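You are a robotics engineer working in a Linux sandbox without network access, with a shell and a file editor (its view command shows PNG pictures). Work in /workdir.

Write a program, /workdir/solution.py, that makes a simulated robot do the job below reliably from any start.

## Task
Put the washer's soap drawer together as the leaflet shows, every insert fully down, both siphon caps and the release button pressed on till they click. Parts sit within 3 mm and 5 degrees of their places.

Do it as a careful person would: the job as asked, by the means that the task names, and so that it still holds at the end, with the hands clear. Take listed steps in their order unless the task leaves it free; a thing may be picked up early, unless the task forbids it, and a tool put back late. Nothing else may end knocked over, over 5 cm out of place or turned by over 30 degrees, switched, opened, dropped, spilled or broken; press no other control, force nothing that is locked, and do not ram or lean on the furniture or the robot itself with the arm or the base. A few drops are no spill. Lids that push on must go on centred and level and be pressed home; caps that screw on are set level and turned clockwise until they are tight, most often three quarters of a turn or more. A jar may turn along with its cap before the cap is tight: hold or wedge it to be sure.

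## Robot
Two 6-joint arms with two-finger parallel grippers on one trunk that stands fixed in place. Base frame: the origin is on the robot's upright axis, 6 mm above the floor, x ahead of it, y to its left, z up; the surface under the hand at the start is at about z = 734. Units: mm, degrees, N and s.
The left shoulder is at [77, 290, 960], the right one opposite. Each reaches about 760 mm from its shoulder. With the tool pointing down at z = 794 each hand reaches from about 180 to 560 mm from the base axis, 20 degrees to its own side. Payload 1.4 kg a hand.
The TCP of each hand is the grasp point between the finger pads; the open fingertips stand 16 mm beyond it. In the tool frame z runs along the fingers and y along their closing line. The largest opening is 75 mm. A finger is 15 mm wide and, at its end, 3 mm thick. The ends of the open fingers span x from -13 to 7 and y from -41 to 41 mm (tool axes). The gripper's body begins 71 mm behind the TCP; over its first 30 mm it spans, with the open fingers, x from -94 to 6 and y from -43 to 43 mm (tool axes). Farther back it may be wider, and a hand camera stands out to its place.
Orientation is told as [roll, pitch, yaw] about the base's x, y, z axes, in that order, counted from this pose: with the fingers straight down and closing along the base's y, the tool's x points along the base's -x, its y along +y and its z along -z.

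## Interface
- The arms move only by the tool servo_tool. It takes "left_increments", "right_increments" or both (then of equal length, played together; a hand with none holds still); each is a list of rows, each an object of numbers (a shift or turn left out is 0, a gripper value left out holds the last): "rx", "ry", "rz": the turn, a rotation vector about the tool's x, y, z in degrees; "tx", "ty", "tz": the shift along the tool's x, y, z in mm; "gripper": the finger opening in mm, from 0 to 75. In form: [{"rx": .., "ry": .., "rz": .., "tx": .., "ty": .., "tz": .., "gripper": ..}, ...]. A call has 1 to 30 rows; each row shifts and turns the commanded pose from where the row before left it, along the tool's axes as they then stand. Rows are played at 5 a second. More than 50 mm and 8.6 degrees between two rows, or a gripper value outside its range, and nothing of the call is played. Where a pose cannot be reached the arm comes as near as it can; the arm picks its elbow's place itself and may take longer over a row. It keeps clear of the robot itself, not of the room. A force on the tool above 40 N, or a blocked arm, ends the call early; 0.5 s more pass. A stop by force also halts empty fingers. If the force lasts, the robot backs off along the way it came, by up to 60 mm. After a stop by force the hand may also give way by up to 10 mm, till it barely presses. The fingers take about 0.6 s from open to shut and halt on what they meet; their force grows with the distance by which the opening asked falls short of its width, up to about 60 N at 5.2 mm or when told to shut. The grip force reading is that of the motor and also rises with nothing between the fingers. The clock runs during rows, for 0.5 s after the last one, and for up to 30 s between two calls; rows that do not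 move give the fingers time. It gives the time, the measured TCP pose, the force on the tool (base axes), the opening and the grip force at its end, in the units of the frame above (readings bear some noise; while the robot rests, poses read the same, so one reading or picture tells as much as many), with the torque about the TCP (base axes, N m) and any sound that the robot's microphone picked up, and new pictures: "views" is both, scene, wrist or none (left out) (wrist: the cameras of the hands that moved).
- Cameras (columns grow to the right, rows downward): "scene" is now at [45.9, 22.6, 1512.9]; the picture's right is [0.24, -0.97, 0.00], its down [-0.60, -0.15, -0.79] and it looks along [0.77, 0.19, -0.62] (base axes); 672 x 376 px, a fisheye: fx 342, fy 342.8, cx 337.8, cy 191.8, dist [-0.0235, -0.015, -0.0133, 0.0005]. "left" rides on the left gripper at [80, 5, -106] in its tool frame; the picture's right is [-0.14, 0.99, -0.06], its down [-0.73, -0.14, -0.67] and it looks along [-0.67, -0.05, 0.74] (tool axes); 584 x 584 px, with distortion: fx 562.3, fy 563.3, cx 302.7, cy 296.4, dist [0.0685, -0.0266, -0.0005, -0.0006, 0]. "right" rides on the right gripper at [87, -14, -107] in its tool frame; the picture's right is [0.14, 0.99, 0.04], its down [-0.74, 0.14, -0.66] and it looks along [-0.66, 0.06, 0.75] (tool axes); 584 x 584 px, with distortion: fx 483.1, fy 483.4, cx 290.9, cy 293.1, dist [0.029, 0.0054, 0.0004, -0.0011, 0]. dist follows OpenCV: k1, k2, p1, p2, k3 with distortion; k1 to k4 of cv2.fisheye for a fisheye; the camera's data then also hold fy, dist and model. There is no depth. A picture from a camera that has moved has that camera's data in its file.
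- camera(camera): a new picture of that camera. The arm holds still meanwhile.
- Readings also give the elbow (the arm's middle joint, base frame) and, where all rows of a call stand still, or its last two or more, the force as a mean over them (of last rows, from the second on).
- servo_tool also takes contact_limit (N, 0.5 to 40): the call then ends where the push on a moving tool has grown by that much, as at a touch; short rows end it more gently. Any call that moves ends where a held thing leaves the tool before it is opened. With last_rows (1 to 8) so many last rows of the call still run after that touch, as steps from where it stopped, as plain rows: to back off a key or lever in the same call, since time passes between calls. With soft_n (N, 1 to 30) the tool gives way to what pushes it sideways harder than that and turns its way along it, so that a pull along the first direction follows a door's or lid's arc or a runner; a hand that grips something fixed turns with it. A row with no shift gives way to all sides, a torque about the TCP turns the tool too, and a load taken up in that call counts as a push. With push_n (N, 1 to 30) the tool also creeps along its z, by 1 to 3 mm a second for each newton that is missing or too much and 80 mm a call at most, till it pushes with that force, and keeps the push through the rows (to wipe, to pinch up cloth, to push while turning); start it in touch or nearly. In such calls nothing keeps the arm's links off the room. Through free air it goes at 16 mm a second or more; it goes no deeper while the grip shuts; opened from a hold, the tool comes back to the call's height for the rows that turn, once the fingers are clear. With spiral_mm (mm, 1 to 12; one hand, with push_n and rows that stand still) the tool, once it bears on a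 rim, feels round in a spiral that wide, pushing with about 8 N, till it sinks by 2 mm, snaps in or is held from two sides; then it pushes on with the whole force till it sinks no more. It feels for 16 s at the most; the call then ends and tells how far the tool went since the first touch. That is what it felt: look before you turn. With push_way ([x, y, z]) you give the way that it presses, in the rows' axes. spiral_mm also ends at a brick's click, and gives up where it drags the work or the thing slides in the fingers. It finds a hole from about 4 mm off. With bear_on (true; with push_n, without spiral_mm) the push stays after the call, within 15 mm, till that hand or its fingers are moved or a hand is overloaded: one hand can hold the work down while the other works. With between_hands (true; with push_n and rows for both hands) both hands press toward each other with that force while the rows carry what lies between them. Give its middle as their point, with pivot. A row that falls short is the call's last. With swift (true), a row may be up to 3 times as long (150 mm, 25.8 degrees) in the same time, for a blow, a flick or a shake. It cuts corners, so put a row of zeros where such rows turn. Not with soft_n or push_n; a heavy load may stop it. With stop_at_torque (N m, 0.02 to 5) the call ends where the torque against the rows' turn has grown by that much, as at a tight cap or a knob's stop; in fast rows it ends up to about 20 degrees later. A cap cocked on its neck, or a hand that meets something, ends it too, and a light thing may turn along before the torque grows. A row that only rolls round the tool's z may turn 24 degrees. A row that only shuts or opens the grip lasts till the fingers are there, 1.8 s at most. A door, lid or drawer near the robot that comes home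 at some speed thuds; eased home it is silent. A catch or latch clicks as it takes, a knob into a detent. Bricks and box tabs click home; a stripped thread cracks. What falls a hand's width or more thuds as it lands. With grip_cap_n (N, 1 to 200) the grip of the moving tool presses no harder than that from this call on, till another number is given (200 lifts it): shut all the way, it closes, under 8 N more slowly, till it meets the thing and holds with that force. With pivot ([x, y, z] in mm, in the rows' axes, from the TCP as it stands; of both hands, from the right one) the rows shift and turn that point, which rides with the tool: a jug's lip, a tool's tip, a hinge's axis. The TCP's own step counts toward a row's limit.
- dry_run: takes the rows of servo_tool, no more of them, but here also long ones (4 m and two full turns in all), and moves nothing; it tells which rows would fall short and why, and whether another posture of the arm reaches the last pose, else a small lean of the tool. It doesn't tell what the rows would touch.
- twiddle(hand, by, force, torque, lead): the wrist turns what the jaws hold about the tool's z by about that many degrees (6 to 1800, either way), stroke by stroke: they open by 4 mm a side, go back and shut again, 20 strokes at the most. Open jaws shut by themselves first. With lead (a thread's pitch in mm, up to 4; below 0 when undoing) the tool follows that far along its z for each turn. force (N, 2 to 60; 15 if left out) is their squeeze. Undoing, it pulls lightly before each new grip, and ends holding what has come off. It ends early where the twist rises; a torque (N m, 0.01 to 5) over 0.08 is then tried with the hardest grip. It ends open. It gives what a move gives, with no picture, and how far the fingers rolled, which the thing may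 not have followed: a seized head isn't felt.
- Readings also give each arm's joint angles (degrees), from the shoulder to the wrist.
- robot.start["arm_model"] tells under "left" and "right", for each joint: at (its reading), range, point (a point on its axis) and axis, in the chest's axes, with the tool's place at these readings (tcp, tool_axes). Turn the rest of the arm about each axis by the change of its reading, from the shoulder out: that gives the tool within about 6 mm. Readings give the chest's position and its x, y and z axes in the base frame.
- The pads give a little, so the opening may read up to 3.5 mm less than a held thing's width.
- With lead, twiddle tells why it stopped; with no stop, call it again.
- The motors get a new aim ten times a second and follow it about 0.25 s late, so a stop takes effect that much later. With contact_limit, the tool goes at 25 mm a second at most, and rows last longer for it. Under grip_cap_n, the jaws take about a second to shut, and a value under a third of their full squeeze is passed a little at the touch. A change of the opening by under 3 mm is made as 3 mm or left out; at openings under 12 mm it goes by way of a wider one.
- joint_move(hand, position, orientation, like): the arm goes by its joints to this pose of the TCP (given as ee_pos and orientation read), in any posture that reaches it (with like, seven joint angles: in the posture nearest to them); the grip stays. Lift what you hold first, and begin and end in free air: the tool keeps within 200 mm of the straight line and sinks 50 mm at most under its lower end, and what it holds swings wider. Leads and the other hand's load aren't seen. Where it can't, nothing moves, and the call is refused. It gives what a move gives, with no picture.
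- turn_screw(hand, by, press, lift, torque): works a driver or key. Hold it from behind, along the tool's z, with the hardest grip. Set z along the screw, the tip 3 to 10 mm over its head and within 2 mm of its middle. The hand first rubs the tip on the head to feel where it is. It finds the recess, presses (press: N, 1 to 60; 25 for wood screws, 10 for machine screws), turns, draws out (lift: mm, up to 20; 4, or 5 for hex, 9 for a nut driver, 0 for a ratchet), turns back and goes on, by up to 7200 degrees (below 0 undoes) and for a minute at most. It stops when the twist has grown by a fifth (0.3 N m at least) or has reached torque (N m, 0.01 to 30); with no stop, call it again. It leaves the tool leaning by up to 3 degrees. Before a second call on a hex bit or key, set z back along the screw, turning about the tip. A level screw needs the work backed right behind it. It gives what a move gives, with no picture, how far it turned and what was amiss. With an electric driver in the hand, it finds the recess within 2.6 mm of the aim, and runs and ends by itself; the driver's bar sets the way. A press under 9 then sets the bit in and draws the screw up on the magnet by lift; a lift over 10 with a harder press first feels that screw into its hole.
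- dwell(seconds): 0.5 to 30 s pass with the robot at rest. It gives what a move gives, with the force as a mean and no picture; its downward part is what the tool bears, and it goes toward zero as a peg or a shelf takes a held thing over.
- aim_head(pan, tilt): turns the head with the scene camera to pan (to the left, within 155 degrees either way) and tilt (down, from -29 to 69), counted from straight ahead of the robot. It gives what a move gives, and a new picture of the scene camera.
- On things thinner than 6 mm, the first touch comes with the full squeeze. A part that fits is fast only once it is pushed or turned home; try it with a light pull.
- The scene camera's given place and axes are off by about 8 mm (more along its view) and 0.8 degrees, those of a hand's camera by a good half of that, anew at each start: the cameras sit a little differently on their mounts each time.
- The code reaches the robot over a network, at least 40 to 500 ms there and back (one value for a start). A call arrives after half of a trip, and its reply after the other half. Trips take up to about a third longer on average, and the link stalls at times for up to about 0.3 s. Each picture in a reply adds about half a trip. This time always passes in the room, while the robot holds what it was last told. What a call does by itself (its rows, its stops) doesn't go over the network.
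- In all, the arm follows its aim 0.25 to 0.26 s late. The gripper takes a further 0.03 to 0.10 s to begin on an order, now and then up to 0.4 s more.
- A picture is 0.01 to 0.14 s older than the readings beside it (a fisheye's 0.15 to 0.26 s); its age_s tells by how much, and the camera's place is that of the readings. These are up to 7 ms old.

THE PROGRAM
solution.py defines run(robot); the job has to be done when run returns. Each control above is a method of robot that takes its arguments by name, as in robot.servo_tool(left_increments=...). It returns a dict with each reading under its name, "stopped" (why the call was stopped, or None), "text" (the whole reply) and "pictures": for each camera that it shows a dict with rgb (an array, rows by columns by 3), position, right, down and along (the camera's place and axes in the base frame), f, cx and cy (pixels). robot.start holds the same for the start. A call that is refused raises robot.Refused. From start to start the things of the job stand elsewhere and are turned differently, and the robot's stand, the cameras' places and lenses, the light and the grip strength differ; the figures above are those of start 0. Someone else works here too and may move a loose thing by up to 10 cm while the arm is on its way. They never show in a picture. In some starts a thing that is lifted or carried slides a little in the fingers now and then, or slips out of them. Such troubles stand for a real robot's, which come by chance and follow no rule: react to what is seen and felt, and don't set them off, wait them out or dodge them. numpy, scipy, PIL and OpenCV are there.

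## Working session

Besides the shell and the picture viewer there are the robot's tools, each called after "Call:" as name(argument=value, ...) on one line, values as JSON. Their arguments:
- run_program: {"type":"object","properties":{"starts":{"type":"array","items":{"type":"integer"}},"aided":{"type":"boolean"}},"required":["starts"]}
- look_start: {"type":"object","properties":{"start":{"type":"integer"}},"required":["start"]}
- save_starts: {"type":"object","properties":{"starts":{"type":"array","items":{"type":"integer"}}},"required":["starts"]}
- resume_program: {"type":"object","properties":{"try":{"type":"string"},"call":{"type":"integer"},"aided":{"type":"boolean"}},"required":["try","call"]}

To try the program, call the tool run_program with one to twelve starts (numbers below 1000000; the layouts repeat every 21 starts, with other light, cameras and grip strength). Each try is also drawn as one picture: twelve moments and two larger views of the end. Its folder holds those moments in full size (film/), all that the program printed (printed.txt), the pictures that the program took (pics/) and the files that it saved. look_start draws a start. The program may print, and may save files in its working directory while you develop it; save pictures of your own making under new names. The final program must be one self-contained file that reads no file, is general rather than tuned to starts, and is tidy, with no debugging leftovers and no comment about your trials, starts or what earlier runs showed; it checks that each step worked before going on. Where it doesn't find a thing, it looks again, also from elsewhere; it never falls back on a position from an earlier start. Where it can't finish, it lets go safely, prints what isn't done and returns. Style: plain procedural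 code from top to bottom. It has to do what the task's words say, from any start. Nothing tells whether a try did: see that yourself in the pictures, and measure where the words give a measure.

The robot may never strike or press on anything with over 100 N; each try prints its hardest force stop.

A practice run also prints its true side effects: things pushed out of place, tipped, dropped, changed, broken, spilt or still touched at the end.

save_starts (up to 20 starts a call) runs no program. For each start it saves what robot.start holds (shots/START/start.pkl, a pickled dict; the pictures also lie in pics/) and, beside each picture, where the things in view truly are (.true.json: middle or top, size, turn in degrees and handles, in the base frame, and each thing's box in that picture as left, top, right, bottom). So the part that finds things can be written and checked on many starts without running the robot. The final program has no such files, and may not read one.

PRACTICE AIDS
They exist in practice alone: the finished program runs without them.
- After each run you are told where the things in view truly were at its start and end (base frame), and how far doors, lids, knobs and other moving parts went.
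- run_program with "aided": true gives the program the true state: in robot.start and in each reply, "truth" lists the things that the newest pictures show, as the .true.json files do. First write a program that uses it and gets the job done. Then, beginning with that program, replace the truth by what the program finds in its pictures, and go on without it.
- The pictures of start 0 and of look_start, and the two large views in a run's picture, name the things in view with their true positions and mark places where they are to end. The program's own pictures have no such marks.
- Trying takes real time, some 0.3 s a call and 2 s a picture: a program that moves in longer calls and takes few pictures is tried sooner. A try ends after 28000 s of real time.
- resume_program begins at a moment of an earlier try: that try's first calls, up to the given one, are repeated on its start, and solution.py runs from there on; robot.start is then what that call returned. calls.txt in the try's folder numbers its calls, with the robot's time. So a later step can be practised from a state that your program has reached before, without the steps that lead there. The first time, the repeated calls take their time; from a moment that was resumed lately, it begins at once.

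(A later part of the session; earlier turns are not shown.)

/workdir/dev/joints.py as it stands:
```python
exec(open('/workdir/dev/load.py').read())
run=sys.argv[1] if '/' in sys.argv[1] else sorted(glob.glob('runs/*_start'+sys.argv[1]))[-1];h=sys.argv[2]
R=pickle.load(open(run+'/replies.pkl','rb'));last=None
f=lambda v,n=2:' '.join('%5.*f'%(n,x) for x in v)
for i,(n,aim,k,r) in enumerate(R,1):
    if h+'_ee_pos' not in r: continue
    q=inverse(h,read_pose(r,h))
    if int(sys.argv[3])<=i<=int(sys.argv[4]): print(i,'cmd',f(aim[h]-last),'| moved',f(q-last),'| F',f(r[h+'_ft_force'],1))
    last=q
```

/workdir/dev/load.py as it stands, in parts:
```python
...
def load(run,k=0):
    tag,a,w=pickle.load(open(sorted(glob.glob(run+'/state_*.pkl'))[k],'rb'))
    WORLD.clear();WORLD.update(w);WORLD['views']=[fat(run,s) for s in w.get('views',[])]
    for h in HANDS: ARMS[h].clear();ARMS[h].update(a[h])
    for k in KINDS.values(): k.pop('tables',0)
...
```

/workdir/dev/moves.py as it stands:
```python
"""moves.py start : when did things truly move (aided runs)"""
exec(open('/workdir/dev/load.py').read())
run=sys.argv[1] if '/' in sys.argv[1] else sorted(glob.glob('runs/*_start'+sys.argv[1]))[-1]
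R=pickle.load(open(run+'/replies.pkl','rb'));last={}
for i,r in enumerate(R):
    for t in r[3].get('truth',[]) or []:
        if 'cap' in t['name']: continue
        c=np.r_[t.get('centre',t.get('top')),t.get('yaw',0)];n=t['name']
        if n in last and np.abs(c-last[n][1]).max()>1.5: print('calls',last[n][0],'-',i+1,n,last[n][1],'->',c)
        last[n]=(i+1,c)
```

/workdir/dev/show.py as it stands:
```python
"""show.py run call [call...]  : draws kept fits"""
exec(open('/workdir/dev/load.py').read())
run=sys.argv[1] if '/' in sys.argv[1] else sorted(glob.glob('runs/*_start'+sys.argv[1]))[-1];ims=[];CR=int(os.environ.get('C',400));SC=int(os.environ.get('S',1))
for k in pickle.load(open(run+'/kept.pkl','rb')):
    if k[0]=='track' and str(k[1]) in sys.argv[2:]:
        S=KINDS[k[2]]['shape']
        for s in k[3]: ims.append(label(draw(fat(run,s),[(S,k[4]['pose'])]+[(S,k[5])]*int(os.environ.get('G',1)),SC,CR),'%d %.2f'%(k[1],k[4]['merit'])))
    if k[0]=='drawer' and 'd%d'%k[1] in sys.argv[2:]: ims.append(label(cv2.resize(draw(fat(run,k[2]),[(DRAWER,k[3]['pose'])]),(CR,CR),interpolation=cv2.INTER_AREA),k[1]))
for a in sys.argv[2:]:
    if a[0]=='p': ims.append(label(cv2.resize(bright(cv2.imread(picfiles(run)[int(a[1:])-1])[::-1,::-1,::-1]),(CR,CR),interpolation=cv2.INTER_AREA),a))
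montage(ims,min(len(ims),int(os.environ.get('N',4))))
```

```bash
cd /workdir && awk -F/ '$1>=65 && $1<=200' runs/018_start7/log.txt | grep -v "drawer " | cut -c1-130; echo; awk -F/ '$1>=53 && $1<=150' runs/018_start8/log.txt | grep -v "drawer " | cut -c1-130
```

```text
65/17   registered 0.63 1121 [ 0.1  1.8 -0.4  0.3 -0.   0.4]
65/17 inspect panel 0.75 [-2.8 -1.5 -1.  -0.5 -0.5  0.1]
65/17 PLAN front panel panel right 3.5 True 23.0 [-20, -20] [317.2  -4.7 740.6] [484.3 -21.2 754.4]
68/18   registered 0.7 285 [ 0.8 -1.6 -0.8  0.2 -0.   0. ]
68/18 take panel 0.66 316 [-0.2  0.3  1.   0.4 -0.1  0.1]
74/18 gripped 13.4 [-0.4  1.4  0.9 -0.4 -0.5  0.3]
76/18 lift [ 0.6 -0.4 -4.4]
81/20 in hand 2 0.65 402 [-1.2  0.2 -1.5  0.3  0.2 -0.3]
85/20 lined up [ 1.2  0.2  0.   0.7 -0.6 -0. ] [-1.2  0.5  6.9  0.1 -0.2  0. ]
87/22 in hand 2 0.64 407 [ 0.4 -0.4 -0.2 -0.1  0.2  0.5]
94/22 lined up [ 1.4  2.   0.   0.9 -0.4 -0.1] [ 0.8  0.2  6.   0.2 -0.4  0.2]
95/22   land 1.1 [ -0.1 -14.1  -3.2   4.4  -1.1   0.6] [-2.5 -2.   0.3]
96/22   land 1.1 [ -0.  -14.1  -3.9   4.3  -1.1   0.6] [-2.3 -3.6  2.4]
97/22   land 1.45 [ -0.  -14.2  -4.    4.   -1.4   0.5] [-2.7 -2.6  4.1]
99/24 in hand 2 0.67 431 [ 0.4 -0.2 -2.9 -0.6  0.1 -0.2]
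99/24   on rim [  4.1 -13.6  -0.7   4.2  -1.1   0.6]
100/24   feel 2.5 [ -5.8 -10.4 -13.2   4.    0.2   0.7] [-2.4 -2.1 -1.3]
101/24   land 1.1 [ -2.1 -14.1 -24.6   2.8  -0.7   0.7] [-2.5 -2.2 -0.3]
101/24 TRIAL panel False 7
103/24 lift [ 1.3  2.3 -3. ]
108/26 in hand 2 0.56 434 [ 0.7  0.5  2.9  0.3  0.  -0.4]
109/26 lined up [ 1.3 -0.4  0.   0.4 -1.   0.2] [-2.2  0.9  9.4 -0.1  0.2 -0.2]
111/28 in hand 2 0.62 421 [-1.5 -0.3 -1.9  0.  -0.4  0.3]
118/28 lined up [ 0.4 -0.2  0.   1.  -0.1 -0.1] [-0.5  0.   1.8  0.1 -0.8  0.1]
119/28   land 1.1 [ -2.  -13.8  -1.5   4.6  -1.2   0.6] [-1.7 -1.7  1.7]
120/28   land 1.1 [ -2.2 -14.   -1.7   4.6  -1.2   0.7] [-2.1 -2.2  3.2]
122/30 in hand 2 0.66 463 [-4.   0.1  1.8 -0.2  1.6 -0.3]
122/30   on rim [ -3.2 -13.7  -0.6   4.8  -1.1   1. ]
123/30   feel 2.5 [  3.7 -10.3  -0.8   5.3  -2.2   0.6] [-2.7 -1.5  2.4]
124/30   land 1.1 [  2.  -10.9  -0.8   5.3  -2.1   0.7] [-0.9 -0.4  4.3]
126/32 in hand 2 0.67 468 [-0.3  0.1  0.9  0.1  0.2 -0.1]
126/32   on rim [  0.7 -11.6  -1.3   5.2  -2.1   1. ]
127/32   feel 2.5 [ 2.  -3.8 -1.2  6.6 -2.4  0.5] [-3.  -2.3  2.1]
128/32   feel 3.7 [ 2.8  1.9 -6.   7.3 -2.6  0.1] [-6.3 -3.3  1.3]
129/32   land 1.1 [ 1.   0.1 -6.5  7.1 -2.5  0.3] [-0.6 -1.2  4.2]
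131/34 in hand 2 0.66 459 [ 0.1 -0.  -0.3 -0.  -0.   0. ]
131/34   on rim [ 0.8 -0.4 -6.4  7.  -2.4  0.4]
132/34   feel 2.5 [ 0.8  0.9 -6.1  7.1 -2.3  0.4] [-5.7 -3.6  3.2]
133/34   feel 3.7 [ 0.8  1.5 -5.9  7.2 -2.3  0.3] [-6.5 -4.7  3.7]
134/34   feel 4.9 [ 0.9  1.9 -5.8  7.2 -2.4  0.2] [-9.3 -5.8  3. ]
135/34   feel 6.1 [ 0.9  2.5 -5.7  7.3 -2.4  0.2] [-11.   -6.    2.4]
136/34   land 1.1 [ 0.4 -0.2 -6.9  6.8 -2.5  0.5] [-3.7 -2.9  3.2]
137/34   land 1.1 [ 0.1 -0.3 -7.1  6.8 -2.5  0.5] [-4.4 -4.5  3.3]
137/34 TRIAL panel True 19
138/34   push 0.0 [ 0.2 -0.  25.9 -0.3 -0.1  0.3] [-6.3 -4.  -2. ] 13.4
139/34   push 0.0 [-0.2  0.5 16.1  0.   0.1 -0.1] [ 2.2 -0.1 -0.4] 13.4
140/34   push 0.0 [-0.5  0.5  3.1  0.1  0.1 -0. ] [0.5 0.7 0.6] 13.4
141/34   push 0.0 [-0.6  0.5  1.7  0.1  0.1 -0. ] [0.6 1.1 4.1] 13.4
142/34   push 4.0 [-1.  -0.2  0.5 -0.   0.1  0. ] [-0.9 -0.6  7.4] 13.4
143/34   push 8.0 [-1.4 -0.6  0.4 -0.1  0.1  0.1] [ 4.8  1.7 11.1] 13.4
144/34 relaxed [-1.3  0.2  2.4  0.1  0.2  0.1]
146/36 in hand 2 0.59 483 [ 3.7 -0.5 -3.6 -0.3  0.4  0.1]
148/36 lift [ 2.9  2.2 -3.2]
153/38 in hand 2 0.55 449 [-0.9 -0.7 -7.4  0.1  1.7  0.8]
154/38 lined up [ 1.7  0.   0.   0.4 -1.2 -0.1] [-0.4 -1.1  2.4 -1.  -0.3  0.1]
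156/40 in hand 2 0.56 433 [ 3.5  0.1 -6.1  0.  -0.9 -0.2]
158/40 lined up [ 0.  -0.1  0.   0.1 -1.  -0.2] [-0.1 -0.   0.2 -0.9 -0.1  0.2]
159/40   land 1.1 [ -2.7 -12.5  -1.4   3.8  -0.2   0.5] [-4.1 -3.1  2.7]
160/40   land 1.1 [ -2.6 -12.5  -1.5   3.8  -0.2   0.5] [-5.4 -3.9  2.8]
162/42 in hand 2 0.56 396 [ 4.4 -0.1  4.1  0.4  0.1  0.1]
162/42   on rim [  2.  -14.3  -4.4   3.9  -0.5   0.2]
163/42   feel 2.5 [ -4.8  -2.8 -10.5   5.4   0.6   0.1] [-0.8 -1.2  0. ]
164/42   land 1.1 [  0.3 -10.4 -27.3   3.3  -1.1   0.2] [-3.7 -3.  -1.3]
164/42 TRIAL panel False 6
166/42 lift [ 0.2  0.  -2.7]
171/44 in hand 2 0.44 404 [-1.9  0.  -9.1  0.1  2.9 -0.1]
171/44 in hand 2 0.47 401 [-1.8  0.2 -9.9  0.1  2.2 -0.3]
172/44 lined up [ 1.5 -0.4  0.   0.2 -1.1  0.2] [-1.2 -0.5  4.8 -0.7  0.1 -0.2]
174/46 in hand 2 0.47 403 [ 0.8  0.1 -0.9  0.1 -1.1 -0.1]
174/46 in hand 2 0.47 403 [ 0.8  0.1 -0.9  0.1 -1.1 -0.1]
175/46 lined up [-0.   0.3  0.   0.3 -0.1  0.1] [-0.6  1.1  4.5  0.4  0.  -0.1]
176/46   land 1.1 [ -2.1 -12.5  -3.9   4.6  -0.7   0.2] [-1.5 -0.8 -0.3]
177/46   land 1.1 [ -1.6 -12.5  -4.8   4.4  -0.8   0.3] [-5.2 -3.6  2.5]
178/46   land 1.45 [ -1.8 -12.5  -4.9   4.4  -0.7   0.2] [-3.1 -1.9  3.9]
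180/48 in hand 2 0.51 430 [ 2.   0.1  2.6 -0.4 -0.  -0. ]
180/48   on rim [  2.5 -12.7  -4.8   4.5  -0.5   0.2]
181/48   feel 2.5 [ -7.5  -6.9 -18.1   4.6   0.8   0.2] [-2.3 -2.9 -1.4]
182/48   land 1.1 [ -2.7 -11.  -31.6   3.1  -0.5   0.2] [-2.6 -2.3 -1.5]
182/48 TRIAL panel False 7
184/48 lift [ 0.5  0.  -4. ]
189/50 in hand 2 0.46 352 [-0.9  0.5 -5.7 -0.6  0.3 -0.6]
189/50 in hand 2 0.46 353 [-0.9  0.5 -5.7 -0.6  0.3 -0.6]
190/50 lined up [ 1.  -0.2  0.   0.3 -1.3  0.1] [-0.1 -1.  -0.3 -1.3 -0.4 -0. ]
192/52 in hand 2 0.5 464 [ 3.9 -0.1  1.9  0.4 -0.3 -0.3]
196/52 lined up [ 0.  -0.3  0.   1.2 -0.7 -0.1] [-3.1  3.1 16.1  0.8 -0.   0.1]
197/52   land 1.1 [-4.7 -9.3  4.2  4.8 -0.9  0.6] [-3.1 -3.6 -0.5]
198/52   land 1.1 [ -2.6 -11.   -8.6   3.7  -1.9   0.6] [-2.5 -2.5 -0.6]
198/52 TRIAL panel False 2
200/52 lift [-1.8 -0.9 -3.3]

53/17   registered 0.61 407 [ 0.1 -1.  -0.9 -0.3 -0.5  0.1]
53/17 inspect panel 0.52 [-2.6 -2.3  0.6 -0.3  0.7  0.3]
53/17 PLAN front panel panel right 3.61 True 23.0 [-20, -20] [ 335.5 -134.8  737.2] [519.  -72.8 749.4]
56/18   registered 0.0 0 [0. 0. 0. 0. 0. 0.]
56/18 take panel 0.77 151 [ 2.8 -3.6  2.4  0.  -0.  -0. ]
61/18 gripped 13.4 [-0.8  1.  -1.8 -1.1 -0.4 -0.2]
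63/18 lift [-0.2  1.1 -3.9]
68/20 in hand 2 0.61 371 [-6.1  0.4  7.9  1.  -2.1 -0.3]
74/20 lined up [-0.2 -0.9  0.   0.1 -0.7  0. ] [-1.8  1.3  4.5 -0.3  0.1 -0. ]
76/22 in hand 2 0.62 382 [-0.  -0.   0.6 -0.2  0.1 -0.1]
76/22 lined up [ 0.  -0.3  0.  -0.2 -0.7 -0.2] [-1.1  1.   3.7 -0.4  0.4  0.2]
77/22   land 1.1 [ -2.5 -13.2  -2.2   4.    0.    0.6] [-4.6 -2.9  0.9]
78/22   land 1.1 [ -2.9 -13.6  -2.7   3.9   0.    0.7] [-2.1 -2.3  3. ]
80/24 in hand 2 0.64 361 [-0.1  0.2 -0.1  0.6 -0.1  0. ]
80/24   on rim [ -2.2 -12.7  -0.9   4.2  -0.5   0.6]
81/24   feel 2.5 [  3.5 -11.   -1.4   4.3  -1.4   0.2] [-3.2  0.3  2.7]
82/24   land 1.1 [  2.1 -11.5  -1.3   4.2  -1.2   0.2] [-4.7 -3.4  3.1]
84/26 in hand 2 0.63 361 [ 0.4 -0.  -0.4  0.  -0.2  0. ]
84/26   on rim [  0.4 -12.5  -0.9   4.5  -1.2   0.3]
85/26   feel 2.5 [ 1.6 -2.  -0.7  6.2 -1.4 -0.2] [-2.1 -0.9  0.6]
86/26   feel 3.7 [ 2.4  2.4 -6.9  6.7 -1.7 -0.5] [-3.2 -0.3  0.3]
87/26   land 1.1 [ 0.   0.4 -8.1  6.5 -1.7 -0.4] [-4.2 -3.6  3.2]
87/26 TRIAL panel True 11
88/26   push 0.0 [-0.3  0.1 24.3  0.3 -0.3  0. ] [-5.8 -2.8 -1.7] 13.4
89/26   push 0.0 [-1.  -0.2 13.5 -0.  -0.3  0.1] [-0.2 -0.1  0.4] 13.4
90/26   push 0.0 [-0.9 -0.4  2.7 -0.  -0.2  0. ] [1.2 0.2 1.8] 13.4
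91/26   push 0.0 [-0.6  0.2  2.3  0.1 -0.2  0. ] [2.  2.5 3.5] 13.4
92/26   push 4.0 [-1.8 -0.9  1.1  0.1 -0.1  0.2] [3.9 2.1 6.5] 13.4
93/26   push 8.0 [-0.9 -1.3 -0.6 -0.   0.   0.1] [ 0.6  1.2 10.5] 13.4
94/26 relaxed [-1.5 -0.6  2.2  0.3 -0.1  0.2]
96/28 in hand 2 0.61 410 [ 0.5 -0.   1.5  3.2  0.1 -1.6]
98/28 lift [-0.6 -0.5 -2.6]
103/30 in hand 2 0.51 471 [ 0.2 -0.  -1.1  0.   0.1  0.2]
107/30 lined up [ 0.5  0.2  0.   0.4 -0.8  0. ] [-0.8  0.9  5.  -0.3 -0.2 -0. ]
109/32 in hand 2 0.57 477 [ 0.4 -0.1  0.6 -0.2 -0.2  0. ]
110/32 lined up [ 0.4 -0.2  0.   0.1 -0.6  0.1] [-0.9  0.5  3.5 -0.3  0.1 -0.1]
111/32   land 1.1 [ -1.5 -14.9  -6.1   3.6  -0.5   0.3] [-2.2 -2.6 -0.9]
112/32   land 1.1 [ -1.1 -19.1 -15.6   2.4  -0.7   0.5] [-2.2 -0.5 -0.9]
112/32 TRIAL panel False 2
114/32 lift [ 0.1  0.2 -3.3]
119/34 in hand 2 0.55 484 [-0.2  0.  -2.1 -0.2  0.3  0.4]
123/34 lined up [ 1.  -0.6 -0.   0.2 -1.3  0.1] [-2.   1.   7.8 -0.5  0.2 -0.2]
125/36 in hand 2 0.51 418 [ 0.2 -0.   1.1 -0.2 -0.4 -0.2]
126/36 lined up [ 0.3  0.4  0.   0.2 -0.7  0.1] [-1.3  1.9  8.3  0.1  0.3 -0.1]
127/36   land 1.1 [ -2.7 -13.7  -2.3   4.   -0.3   0.5] [-2.2 -1.5  0.2]
128/36   land 1.1 [ -2.7 -18.8 -13.3   2.8  -0.7   0.7] [-1.8 -1.2 -1.4]
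128/36 TRIAL panel False 2
130/36 lift [ 1.   0.4 -4.5]
135/38 in hand 2 0.57 477 [ 0.2  0.1 -1.4  0.2  0.2  0.2]
137/38 lined up [ 1.3 -0.8  0.   0.4 -0.5  0. ] [-1.1 -0.7  2.5 -0.2 -0.3 -0. ]
139/40 in hand 2 0.55 464 [-0.  -0.1  1.9  0.  -0.8 -0.3]
141/40 lined up [-0.1  0.7  0.   0.9  0.4 -0.2] [ 0.4  0.7  1.6  0.7 -0.7  0.2]
142/40   land 1.1 [ -1.9 -13.8  -2.    5.1  -0.9   0.7] [-1.2 -1.   1.8]
143/40   land 1.1 [ -1.8 -13.9  -2.4   5.1  -0.9   0.7] [-2.  -1.6  2.7]
145/42 in hand 2 0.55 439 [-0.3  0.   0.4 -0.1  0.6 -0.1]
145/42   on rim [ -1.3 -12.8  -1.3   4.8  -0.8   0.8]
146/42   feel 2.5 [ 6.6 -9.1 -1.7  5.2 -2.   0.2] [-3.4 -1.6  2.4]
147/42   land 1.1 [ 5.  -9.5 -1.7  5.2 -1.8  0.4] [-4.9 -1.7  2.9]
149/44 in hand 2 0.54 484 [-0.4  0.1 -0.1  1.   0.3 -0.4]
149/44   on rim [  4.2 -10.6  -1.1   4.9  -2.9   0.5]
150/44   feel 2.5 [ 5.3 -7.5 -0.7  5.4 -3.1  0.2] [-5.4 -1.9  2.1]
```

```bash
cd /workdir && C=500 N=4 G=0 python dev/show.py 7 81 99 156 189; cp /tmp/m.png /tmp/m7.png; C=500 N=4 G=0 python dev/show.py 8 68 96 109 149; awk -F/ '$1>=76 && $1<=200' runs/018_start7/log.txt | grep  "drawer " | cut -c1-130
```

```text
81/20   drawer right 0.67 294 [ 0.6 -0.7  0.   0.   0.1  0.1]
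81/20   drawer left 0.69 232 [ 0.9  1.2 -0.3  0.  -0.1  0.2]
87/22   drawer right 0.71 257 [-0.3  0.3  1.1 -0.   0.1 -0.1]
87/22   drawer left 0.74 248 [-0.6 -0.2  0.9  0.   0.  -0.3]
99/24   drawer right 0.61 231 [-2.   4.6 -0.9  0.1  0.4  0.4]
99/24   drawer left 0.66 305 [ 0.1  0.8 -3.4 -0.8  0.2 -0.1]
108/26   drawer right 0.5 272 [ 1.2  6.   2.  -0.  -0.1 -0.1]
108/26   drawer left 0.61 215 [ 1.4 -0.5  1.6 -0.2 -0.   0.1]
111/28   drawer right 0.71 300 [ 0.6 -9.1 -1.6 -0.1 -0.2 -0.2]
111/28   drawer left 0.58 195 [ 0.4 -0.4  0.4  0.  -0.1  0.1]
122/30   drawer right 0.7 242 [ 2.6 -1.  -1.1 -0.   1.8 -0.1]
122/30   drawer left 0.61 156 [ 0.2 -0.4  0.   0.  -0.   0.1]
126/32   drawer right 0.63 191 [ 1.1 -1.4 -0.2 -0.2  0.1 -0.3]
126/32   drawer left 0.61 165 [-0.1 -0.1  0.4  0.1 -0.2 -0. ]
131/34   drawer right 0.67 157 [ 0.3 -0.3  0.1 -0.  -0.1 -0.2]
131/34   drawer left 0.57 207 [ 0.2 -0.3 -1.   0.3 -0.2 -0.3]
146/36   drawer right 0.59 186 [-3.5  1.8  2.9  0.1  0.4  0.1]
146/36   drawer left 0.62 688 [-0.6  2.4  1.7  0.2 -0.2  0.1]
153/38   drawer right 0.67 225 [-6.6  0.6  5.9  0.   1.5 -0.2]
153/38   drawer left 0.62 285 [ 0.7  1.1 -3.  -0.4  0.5 -0. ]
156/40   drawer right 0.8 218 [-5.7  1.8  4.3  0.  -0.8  0.2]
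156/40   drawer left 0.59 298 [-0.8  0.3 -0.3  0.1  0.2 -0.2]
162/42   drawer right 0.74 171 [-0.2  4.2 -2.7  0.   0.3  0.1]
162/42   drawer left 0.67 211 [ 0.2 -0.7  1.5  0.4  0.3 -0. ]
171/44   drawer right 0.77 207 [-6.2 -3.  10.2 -0.2  1.8 -0.3]
171/44   drawer left 0.63 135 [-1.8 -4.2  1.4 -0.1 -0.3  0.1]
174/46   drawer right 0.77 165 [-0.6  0.3 -0.6  0.1 -0.1 -0. ]
174/46   drawer left 0.61 196 [ 0.6 -0.1 -0.   0.   0.   0. ]
180/48   drawer right 0.76 122 [ 0.   4.5 -3.4  0.2  0.   0.1]
180/48   drawer left 0.57 175 [-0.  -0.2 -0.3 -0.1 -0.1  0. ]
189/50   drawer right 0.74 213 [-0.6 -3.6  5.2 -0.2  0.5 -0.2]
189/50   drawer left 0.73 172 [ 0.5  3.   0.5  0.2  0.4 -0.2]
192/52   drawer right 0.72 125 [ 0.6  3.8 -1.8  0.2  0.   0. ]
192/52   drawer left 0.69 172 [-0.5  0.2  0.2  0.1  0.1 -0.2]
```

View /tmp/m7.png

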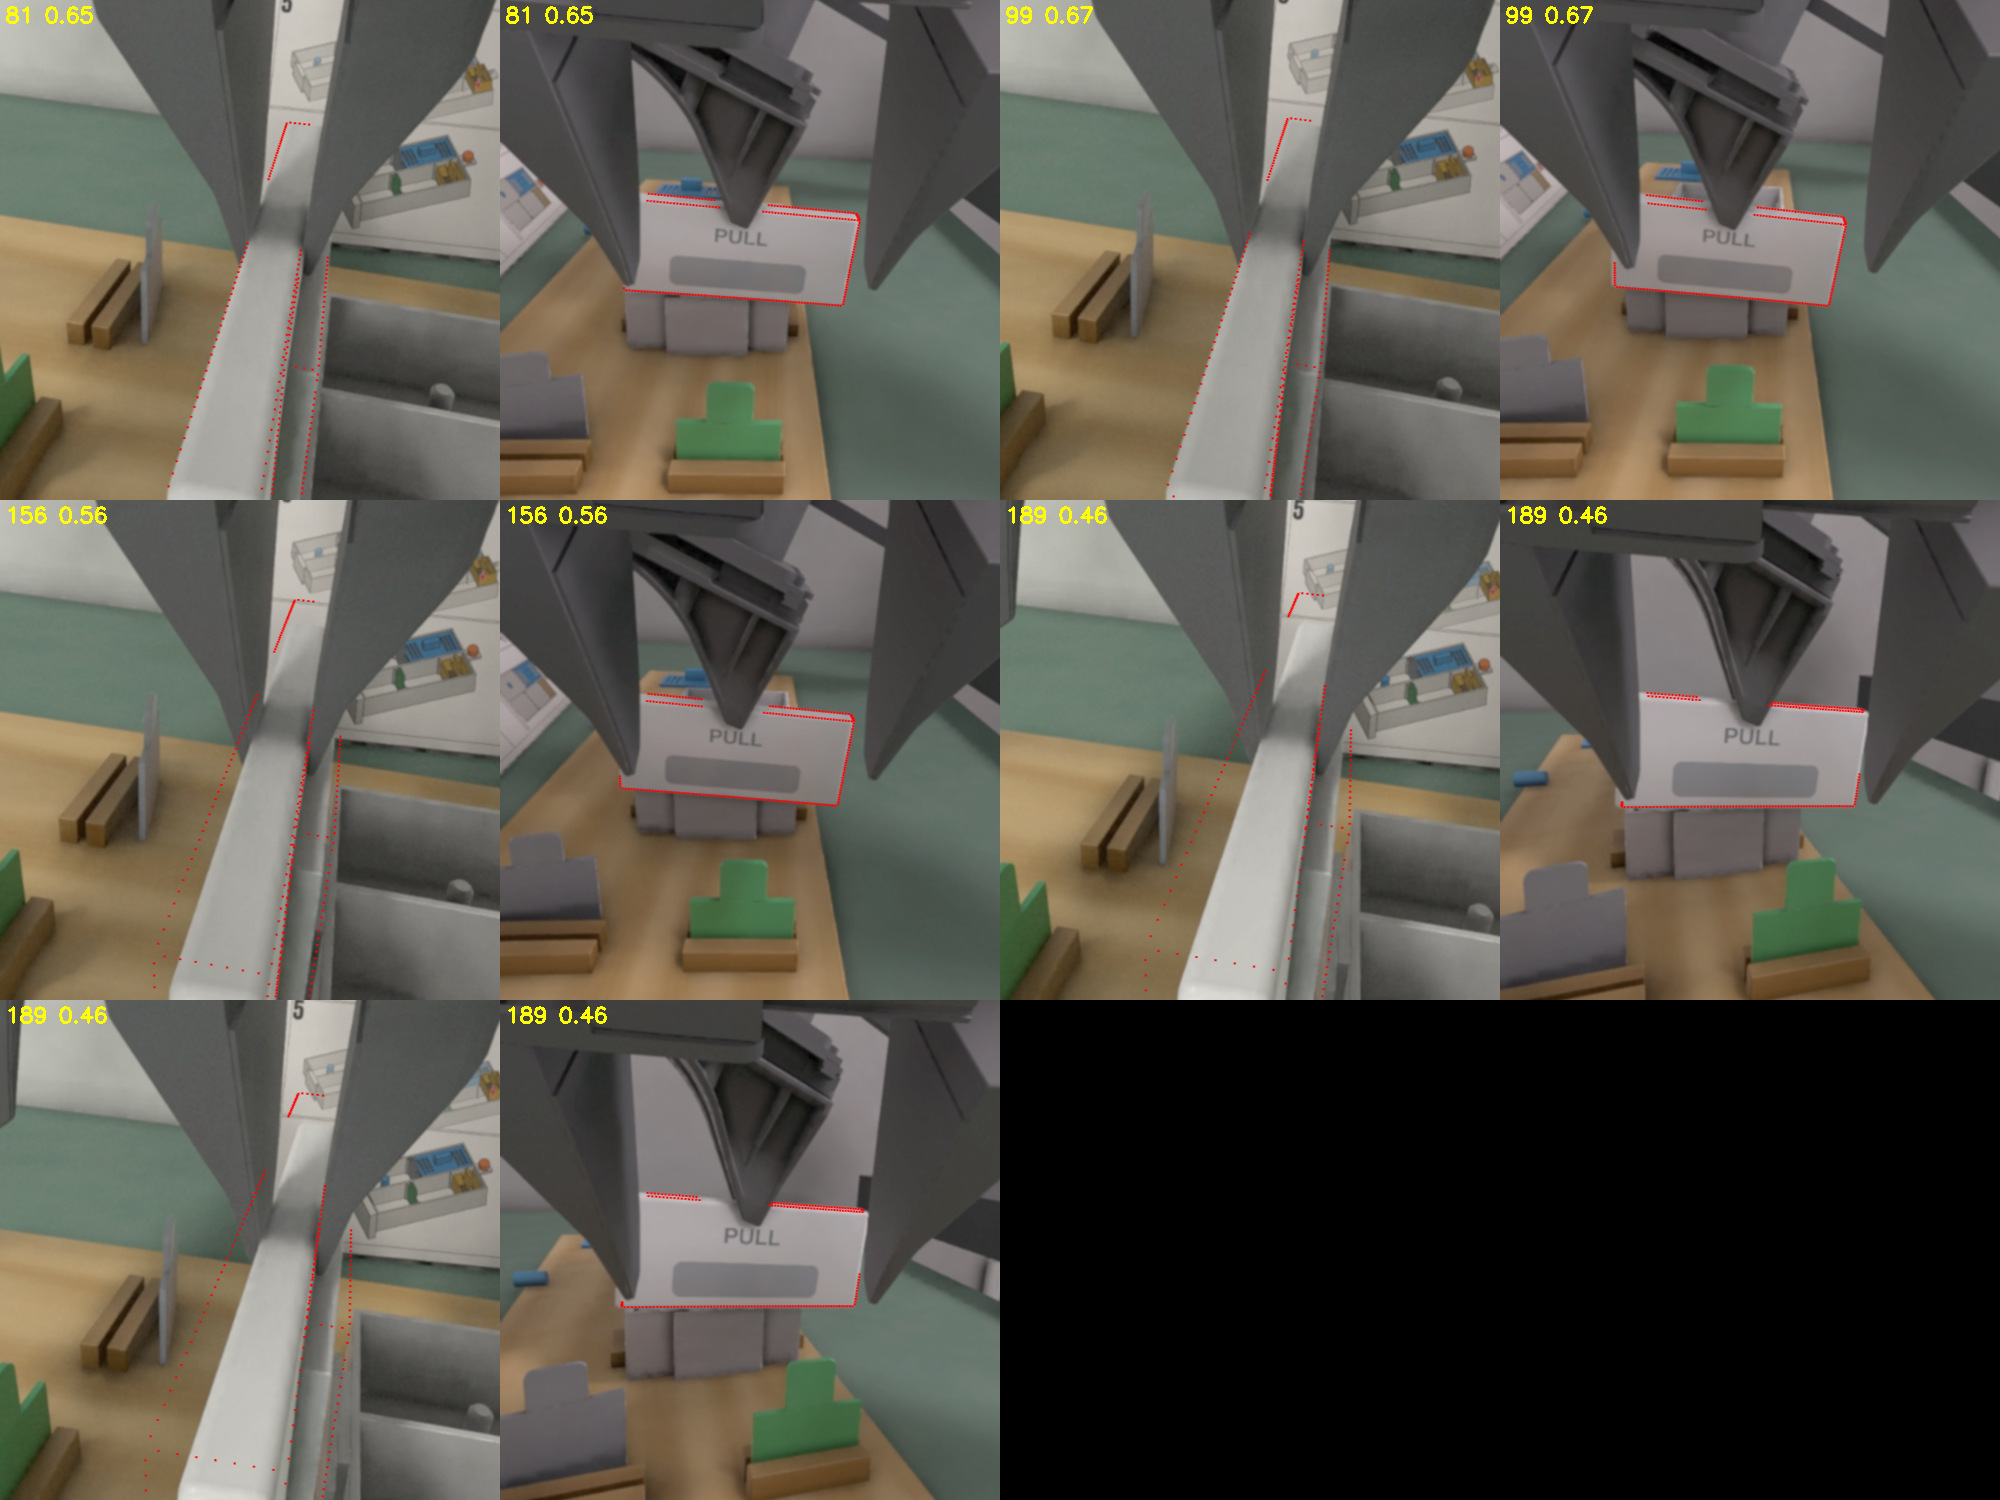

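View /tmp/m.png

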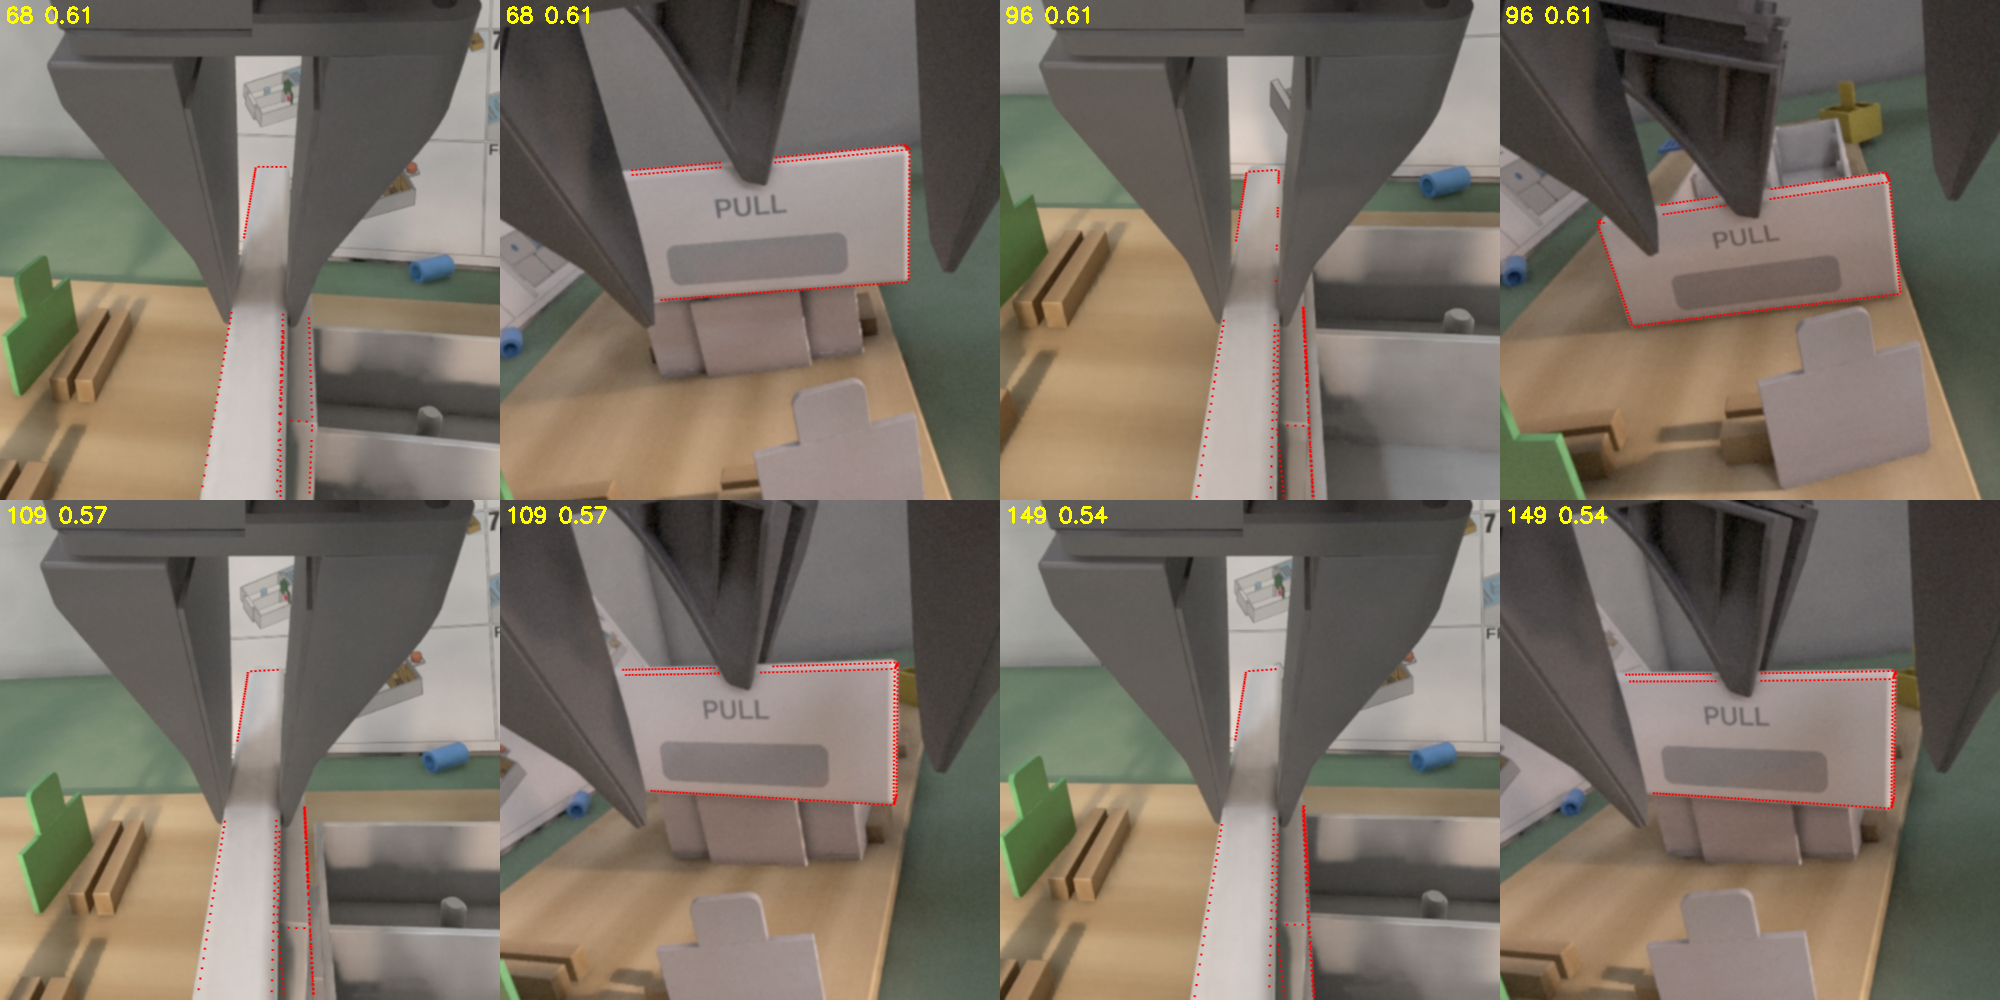

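```bash
cd /workdir && awk -F/ '$1>=31 && $1<=92' runs/018_start4/log.txt | cut -c1-150; python dev/moves.py 4 | head -14; python dev/joints.py 4 left 73 88; echo; awk -F/ '$1>=660' runs/018_start8/log.txt | cut -c1-150 | head -24; python - <<'E'
import pickle
R=pickle.load(open('/workdir/runs/018_start8/replies.pkl','rb'))
for i in (674,675,676,681):
    r=R[i-1][3];print(i,r['left_ee_pos'],r['right_ee_pos'],[l for l in r['text'].splitlines() if not l.startswith(('left_','right_','chest','time','head'))])
E
awk -F/ '$1>=1625 && $1<=1652' runs/018_start7/log.txt | cut -c1-150
```

```text
31/14   registered 0.62 621 [ 0.2 -1.2 -0.6 -0.1  0.1 -0.3]
31/14 inspect panel 0.6 [-1.   0.1  0.7 -0.8 -0.1  0.2]
31/14 PLAN front panel panel left 9.03 False 23.0 [-5, -5] [503.7 251.9 750.3] [313.9  13.5 737.7]
33/15   registered 0.63 359 [-0.7  0.6  0.3  0.1 -0.   0.2]
33/15 take panel 0.66 222 [-2.7 -1.   3.9  0.5  0.2  0.1]
46/15 gripped 13.2 [-0.3  0.7  0.  -0.7  0.4  0.2]
48/15 lift [ 0.   0.6 -3.6]
51/16   registered 0.7 300 [-1.  -0.7  0.2 -0.4  0.1  0.1]
51/16 in hand 1 0.71 169 [-0.5 -0.  -1.5  0.9  2.1 -0. ]
67/16 down [-2.   3.3  4.8  1.9  3.2 -0.1] [-1.7  4.1  4.9]
71/16 checkpoint front panel
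73/17   registered 0.73 822 [-1.3 -0.8 -0.   0.1  0.1 -0.3]
73/17 inspect panel 0.67 [ 2.9  4.  -0.2 -0.6 -0.8  0.2]
73/17 PLAN front panel panel left 2.99 True 23.0 [-15, -15] [310.7  23.1 737.5] [501.   76.8 750.5]
75/18   registered 0.66 233 [ 0.  -0.2 -0.5 -0.  -0.2  0. ]
75/18 take panel 0.77 223 [ 2.7  4.7  5.5  0.3  0.3 -0.2]
86/18 gripped 0.0 [ 0.5  0.2  1.5  1.3  0.9 -0.2]
88/18 TROUBLE the fingers missed the panel
88/18 checkpoint front panel
90/19   registered 0.72 809 [2.2 1.8 0.4 0.1 0.1 0.2]
90/19    spot panel [305.   35.  737.7] [0] 0.61 0.61
90/19 inspect panel 0.61 [ -16.3    6.7  -11.  -110.6   56.4 -125.2]
92/20   registered 0.65 788 [-0.1 -0.4 -0.2  0.1  0.1 -0.1]
92/20 inspect divider 0.68 [-0.5  0.1  0.1 -0.2 -0.   0.3]
92/20 PLAN front panel divider left 10.02 False 29.0 [-5, -5] [490.8 202.2 750.1] [380.  300.  737.7]
calls 47 - 48 front panel [494. 265. 783. 101.] -> [495. 265. 800. 101.]
calls 48 - 49 front panel [495. 265. 800. 101.] -> [497. 265. 829. 101.]
calls 49 - 50 front panel [497. 265. 829. 101.] -> [313.  27. 787. 151.]
calls 51 - 52 front panel [314.  27. 787. 151.] -> [313.  29. 772. 152.]
calls 69 - 70 front panel [313.  29. 772. 153.] -> [311.  30. 771. 153.]
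calls 77 - 78 front panel [311.  30. 771. 153.] -> [317.  25. 773. 152.]
calls 79 - 80 front panel [318.  24. 773. 152.] -> [320.  23. 773. 152.]
calls 81 - 82 front panel [321.  22. 773. 153.] -> [317.  23. 772. 154.]
calls 82 - 83 front panel [317.  23. 772. 154.] -> [312.  26. 750. 158.]
calls 83 - 84 front panel [312.  26. 750. 158.] -> [311.  26. 749. -22.]
calls 99 - 100 grey divider [482. 217. 781.  95.] -> [484. 217. 802.  95.]
calls 100 - 101 grey divider [484. 217. 802.  95.] -> [486. 217. 834.  95.]
calls 101 - 102 grey divider [486. 217. 834.  95.] -> [366. 309. 791.  93.]
calls 103 - 104 grey divider [366. 309. 791.  93.] -> [366. 308. 770.  92.]
74 cmd -1.06 14.24 -7.51 -0.42 -11.36 -59.29 | moved -0.86 13.28 -8.02  0.23 -11.00 -59.06 | F   0.3   0.1   1.6
76 cmd -0.03 -0.16 -0.26 -0.92  1.30 -1.28 | moved  0.04  0.09 -0.17 -0.41  0.70 -0.49 | F   0.1  -1.4   0.3
77 cmd -0.03 -0.16 -0.26  0.70 -0.58 -0.03 | moved -0.01 -0.08  0.14  0.00 -0.12 -0.01 | F   0.2  -0.7  -0.4
78 cmd  0.55  3.56  3.38 -5.43 -1.41 -1.12 | moved  0.39  1.72  1.99 -5.54 -0.17 -0.67 | F   1.2   0.0   4.0
79 cmd -0.03  1.87 -0.26 -0.09  0.09 -0.03 | moved -0.02  0.49 -0.63 -0.08  0.37  0.06 | F  -1.8   2.7   3.4
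80 cmd -0.03  1.87 -0.26 -0.09  0.09 -0.03 | moved -0.10  0.35 -0.26 -0.55  0.24  0.10 | F  -1.8   1.7   1.4
81 cmd -0.03  1.87 -0.26 -0.09  0.09 -0.03 | moved  0.02  0.75 -0.76 -0.12  0.25  0.01 | F  -2.6   1.5   1.6
82 cmd -0.03 -0.16 -0.26  2.42 -1.84 -0.03 | moved -0.01 -0.08 -0.02  0.98 -0.88 -0.07 | F   0.1   0.2  -0.1
83 cmd -0.03 -0.16 -0.26  2.82 -1.33 -0.03 | moved -0.02  0.02 -0.05  2.59 -0.65 -0.07 | F  -1.5   0.5  -0.5
84 cmd -0.03 -0.16 -0.26  1.20  0.87 -0.03 | moved  0.11  0.01 -0.01  0.66  0.12 -0.05 | F   0.1   0.5  -1.2
85 cmd -0.03 -0.16 -0.26 -0.09  0.09 -0.03 | moved -0.02 -0.00  0.00 -0.01  0.00  0.02 | F   0.5   0.7  -0.1
86 cmd -0.01 -0.16 -0.26 -0.08  0.09 -0.05 | moved  0.03  0.02 -0.02  0.02 -0.00 -0.03 | F   0.8   0.6  -0.3
87 cmd -0.03 -0.16 -0.26 -0.09  0.09 -0.03 | moved  0.01 -0.01  0.02 -0.01 -0.00 -0.01 | F   0.3   0.2  -1.6
88 cmd -0.03 -6.25 -6.77 10.37  0.09 -0.03 | moved  0.04 -4.80 -6.35 10.33 -0.06 -0.06 | F  -0.2   0.0  -2.0

660/165   land 1.1 [ -3.6 -12.9  -4.    3.3  -0.7  -1.4] [-6.3  6.4  1.7]
661/165   land 1.45 [ -3.7 -12.8  -4.2   3.3  -0.7  -1.4] [-5.3  5.1  1.4]
662/165   land 1.8 [ -3.7 -12.8  -4.3   3.3  -0.7  -1.4] [-2.4  2.7  3.4]
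664/167   drawer left 0.48 122 [-0.   0.6 -0.4 -0.1 -0.  -0. ]
664/167   drawer right 0.68 869 [-0.  -0.2  0.1  0.   0.   0. ]
664/167 in hand 2 0.44 628 [ 0.2 -0.  -0.3 -0.1  0.   0.2]
664/167 in hand 2 0.44 628 [ 0.2 -0.  -0.3 -0.1  0.   0.2]
664/167   on rim [ -3.3 -13.1  -3.8   3.3  -0.5  -1.4]
665/167   feel 2.5 [ -3.1 -11.9  -3.4   3.3  -0.3  -1.4] [-6.4  7.4  3.3]
666/167   feel 3.7 [-2.6 -1.  -2.6  4.7 -0.8 -0.7] [-4.8  4.6  1.8]
667/167   feel 4.9 [-3.1 12.2 -0.9  6.5 -1.1 -0.2] [-7.1  8.2  1.4]
668/167   land 1.1 [-4.2 11.5 -1.8  6.2 -0.8 -0.3] [-2.9  5.2  1.2]
669/167   land 1.45 [-4.5 11.5 -2.2  6.1 -0.8 -0.3] [-5.8  5.2  2.8]
671/169   drawer left 0.52 91 [-4.2 -3.1  3.  -0.2 -0.8 -0.2]
671/169   drawer right 0.69 877 [-0.  -0.  -0.2 -0.2 -0.   0. ]
671/169 in hand 2 0.42 588 [-1.1  0.7 -1.4  0.3 -0.2 -0.6]
671/169 in hand 2 0.36 572 [ 0.6  0.5  2.9 -1.3  3.8 -0.2]
671/169   on rim [-7.9 15.3 -3.3  5.4 -1.3  0.1]
672/169   feel 2.5 [-3.  12.  -4.1  5.  -1.5 -0.7] [-0.6  3.1  5.1]
673/169   feel 3.7 [-1.1  7.  -4.7  3.9 -1.7 -1.5] [-2.   6.   3.3]
674/169   feel 4.9 [ 0.1  2.4 -5.   2.8 -1.7 -2.3] [0.3 5.6 5.1]
675/169 TROUBLE the left arm was stopped: out of reach
676/169 TROUBLE the left arm was stopped: out of reach
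677/169 TROUBLE the left arm was stopped: out of reach
674 [523.4, -84.0, 871.9] [514.7, -227.7, 909.0] ["left joints allow a turn about the tool's z of: [0.0, -90.0]"]
675 [521.4, -84.4, 871.4] [514.7, -227.7, 909.0] ['left hand out of reach, approached as far as the arm can: row 2 (row 2: the arm would meet the other arm; short by 5.0 mm and 1.0 degrees)', "left joints allow a turn about the tool's z of: [0.0, -90.0]"]
676 [521.4, -84.4, 871.4] [514.7, -227.7, 909.0] ['left hand out of reach, approached as far as the arm can: row 1 (row 1: the arm would meet the other arm; short by 6.0 mm and 1.0 degrees)', "left joints allow a turn about the tool's z of: [0.0, -90.0]"]
681 [521.2, -84.4, 871.4] [514.7, -227.7, 909.0] ['right hand out of reach, approached as far as the arm can: row 1 (row 1: the arm would meet the other arm; short by 13.0 mm and 2.0 degrees)', "right joints allow a turn about the tool's z of: [0.0, -20.0]"]
1625/319   drawer right 0.64 650 [-0.1  0.1  0.7 -0.  -0.1  0.1]
1625/319   drawer left 0.66 802 [-0.3  0.9 -0.3  0.1  0.   0.1]
1625/319 in hand 2 0.59 666 [-0.2  0.   0.2 -0.   0.1 -0. ]
1625/319 lined up [ 0.3 -0.7  0.   0.5 -1.1  0. ] [-1.   1.5  4.3 -0.4 -0.4 -0. ]
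1626/319   land 1.1 [-2.8  1.  -1.   1.8  2.6  0.1] [-2.8 -0.2  1.3]
1627/319   land 1.1 [-2.6  1.  -1.5  1.8  2.6  0.1] [-3.9 -0.6  4.3]
1629/321   drawer right 0.63 615 [-0.4  0.9 -1.4  0.1  0.1  0.1]
1629/321   drawer left 0.67 800 [ 0.1 -0.1 -0.1  0.  -0.   0. ]
1629/321 in hand 2 0.56 644 [ 0.1 -0.  -0.2  0.  -0.2 -0. ]
1629/321   on rim [-1.6  1.6  0.1  2.1  2.4  0. ]
1630/321   feel 1.3 [ 0.5  2.5  0.2  2.2  2.1 -0.1] [-3.  -0.4  4.7]
1631/321   land 1.1 [-0.8  1.9  0.2  2.1  2.3 -0.1] [-3.4 -1.   5.2]
1633/323   drawer right 0.64 635 [ 0.2 -0.7  0.2 -0.1  0.  -0.1]
1633/323   drawer left 0.67 799 [ 0.  0. -0.  0.  0.  0.]
1633/323 in hand 2 0.55 661 [ 0. -0.  0. -0. -0. -0.]
1633/323   on rim [-1.6  1.7  0.   2.2  2.4 -0. ]
1634/323   feel 1.3 [-0.   2.3 -0.1  2.3  2.2 -0.1] [-2.   1.   5.1]
1635/323   feel 1.9 [ 2.6  3.3 -0.5  2.6  1.5 -0.1] [-4.2  0.4  4.1]
1636/323   land 1.1 [ 0.7  3.  -0.4  2.5  1.7 -0. ] [-3.2 -0.4  5.3]
1638/325   drawer right 0.64 554 [ 0.1  0.3 -0.1 -0.  -0.   0. ]
1638/325   drawer left 0.66 802 [ 0.1 -0.  -0.   0.   0.   0. ]
1638/325 in hand 2 0.58 648 [ 0.1 -0.  -0.1  0.   0.   0.1]
1638/325   on rim [ 1.   2.8 -0.2  2.5  1.7 -0.1]
1639/325   feel 2.5 [ 1.1  0.  -0.4  2.   1.7 -0. ] [-1.1  1.1  4.9]
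1640/325   feel 3.7 [ 0.2 -3.8 -6.8  0.8  1.7  0. ] [2.8 0.1 1.7]
1641/325   land 1.1 [ -0.2  -1.9 -15.8   0.7   1.7  -0.1] [-3.4  0.1  0.4]
1641/325 TRIAL strainer True 16
1642/325   push 0.0 [ 0.2 -1.3 17.6 -0.3  0.2 -0.3] [-5.5 -1.2  0.4] 3.0
1643/325   push 0.0 [-0.2 -0.5  5.5 -0.2  0.  -0.2] [-0.1  0.4  2.8] 3.0
1644/325   push 0.0 [-0.2 -0.7  1.4 -0.1  0.1 -0.1] [-0.3  0.6  3.4] 3.0
1645/325   push 0.0 [ 0.1 -0.5  1.3 -0.   0.  -0.1] [ 0.7 -0.1  5.6] 3.0
1646/325   push 4.0 [-0.2 -0.7  0.7 -0.   0.1 -0.1] [-1.8 -0.4  6.8] 3.0
1647/325   push 8.0 [ 0.2 -0.6  0.  -0.  -0.1 -0.1] [-3.2  0.3 10.9] 3.0
1648/325 relaxed [-0.3 -0.6  2.4 -0.   0.  -0.1]
1650/327   drawer right 0.61 523 [-0.3  1.   1.2  0.1 -0.   0.2]
1650/327   drawer left 0.67 796 [-0.  -0.1  0.1 -0.   0.  -0. ]
1650/327 in hand 2 0.29 422 [-0.1  0.1  1.  -0.5 -1.5  0.2]
1650/327 in hand 2 0.29 418 [-0.1  0.3  1.3 -0.5  0.  -0.2]
1650/327 TROUBLE the strainer is not to be seen in the handException ignored on flushing sys.stdout:
BrokenPipeError: [Errno 32] Broken pipe
```

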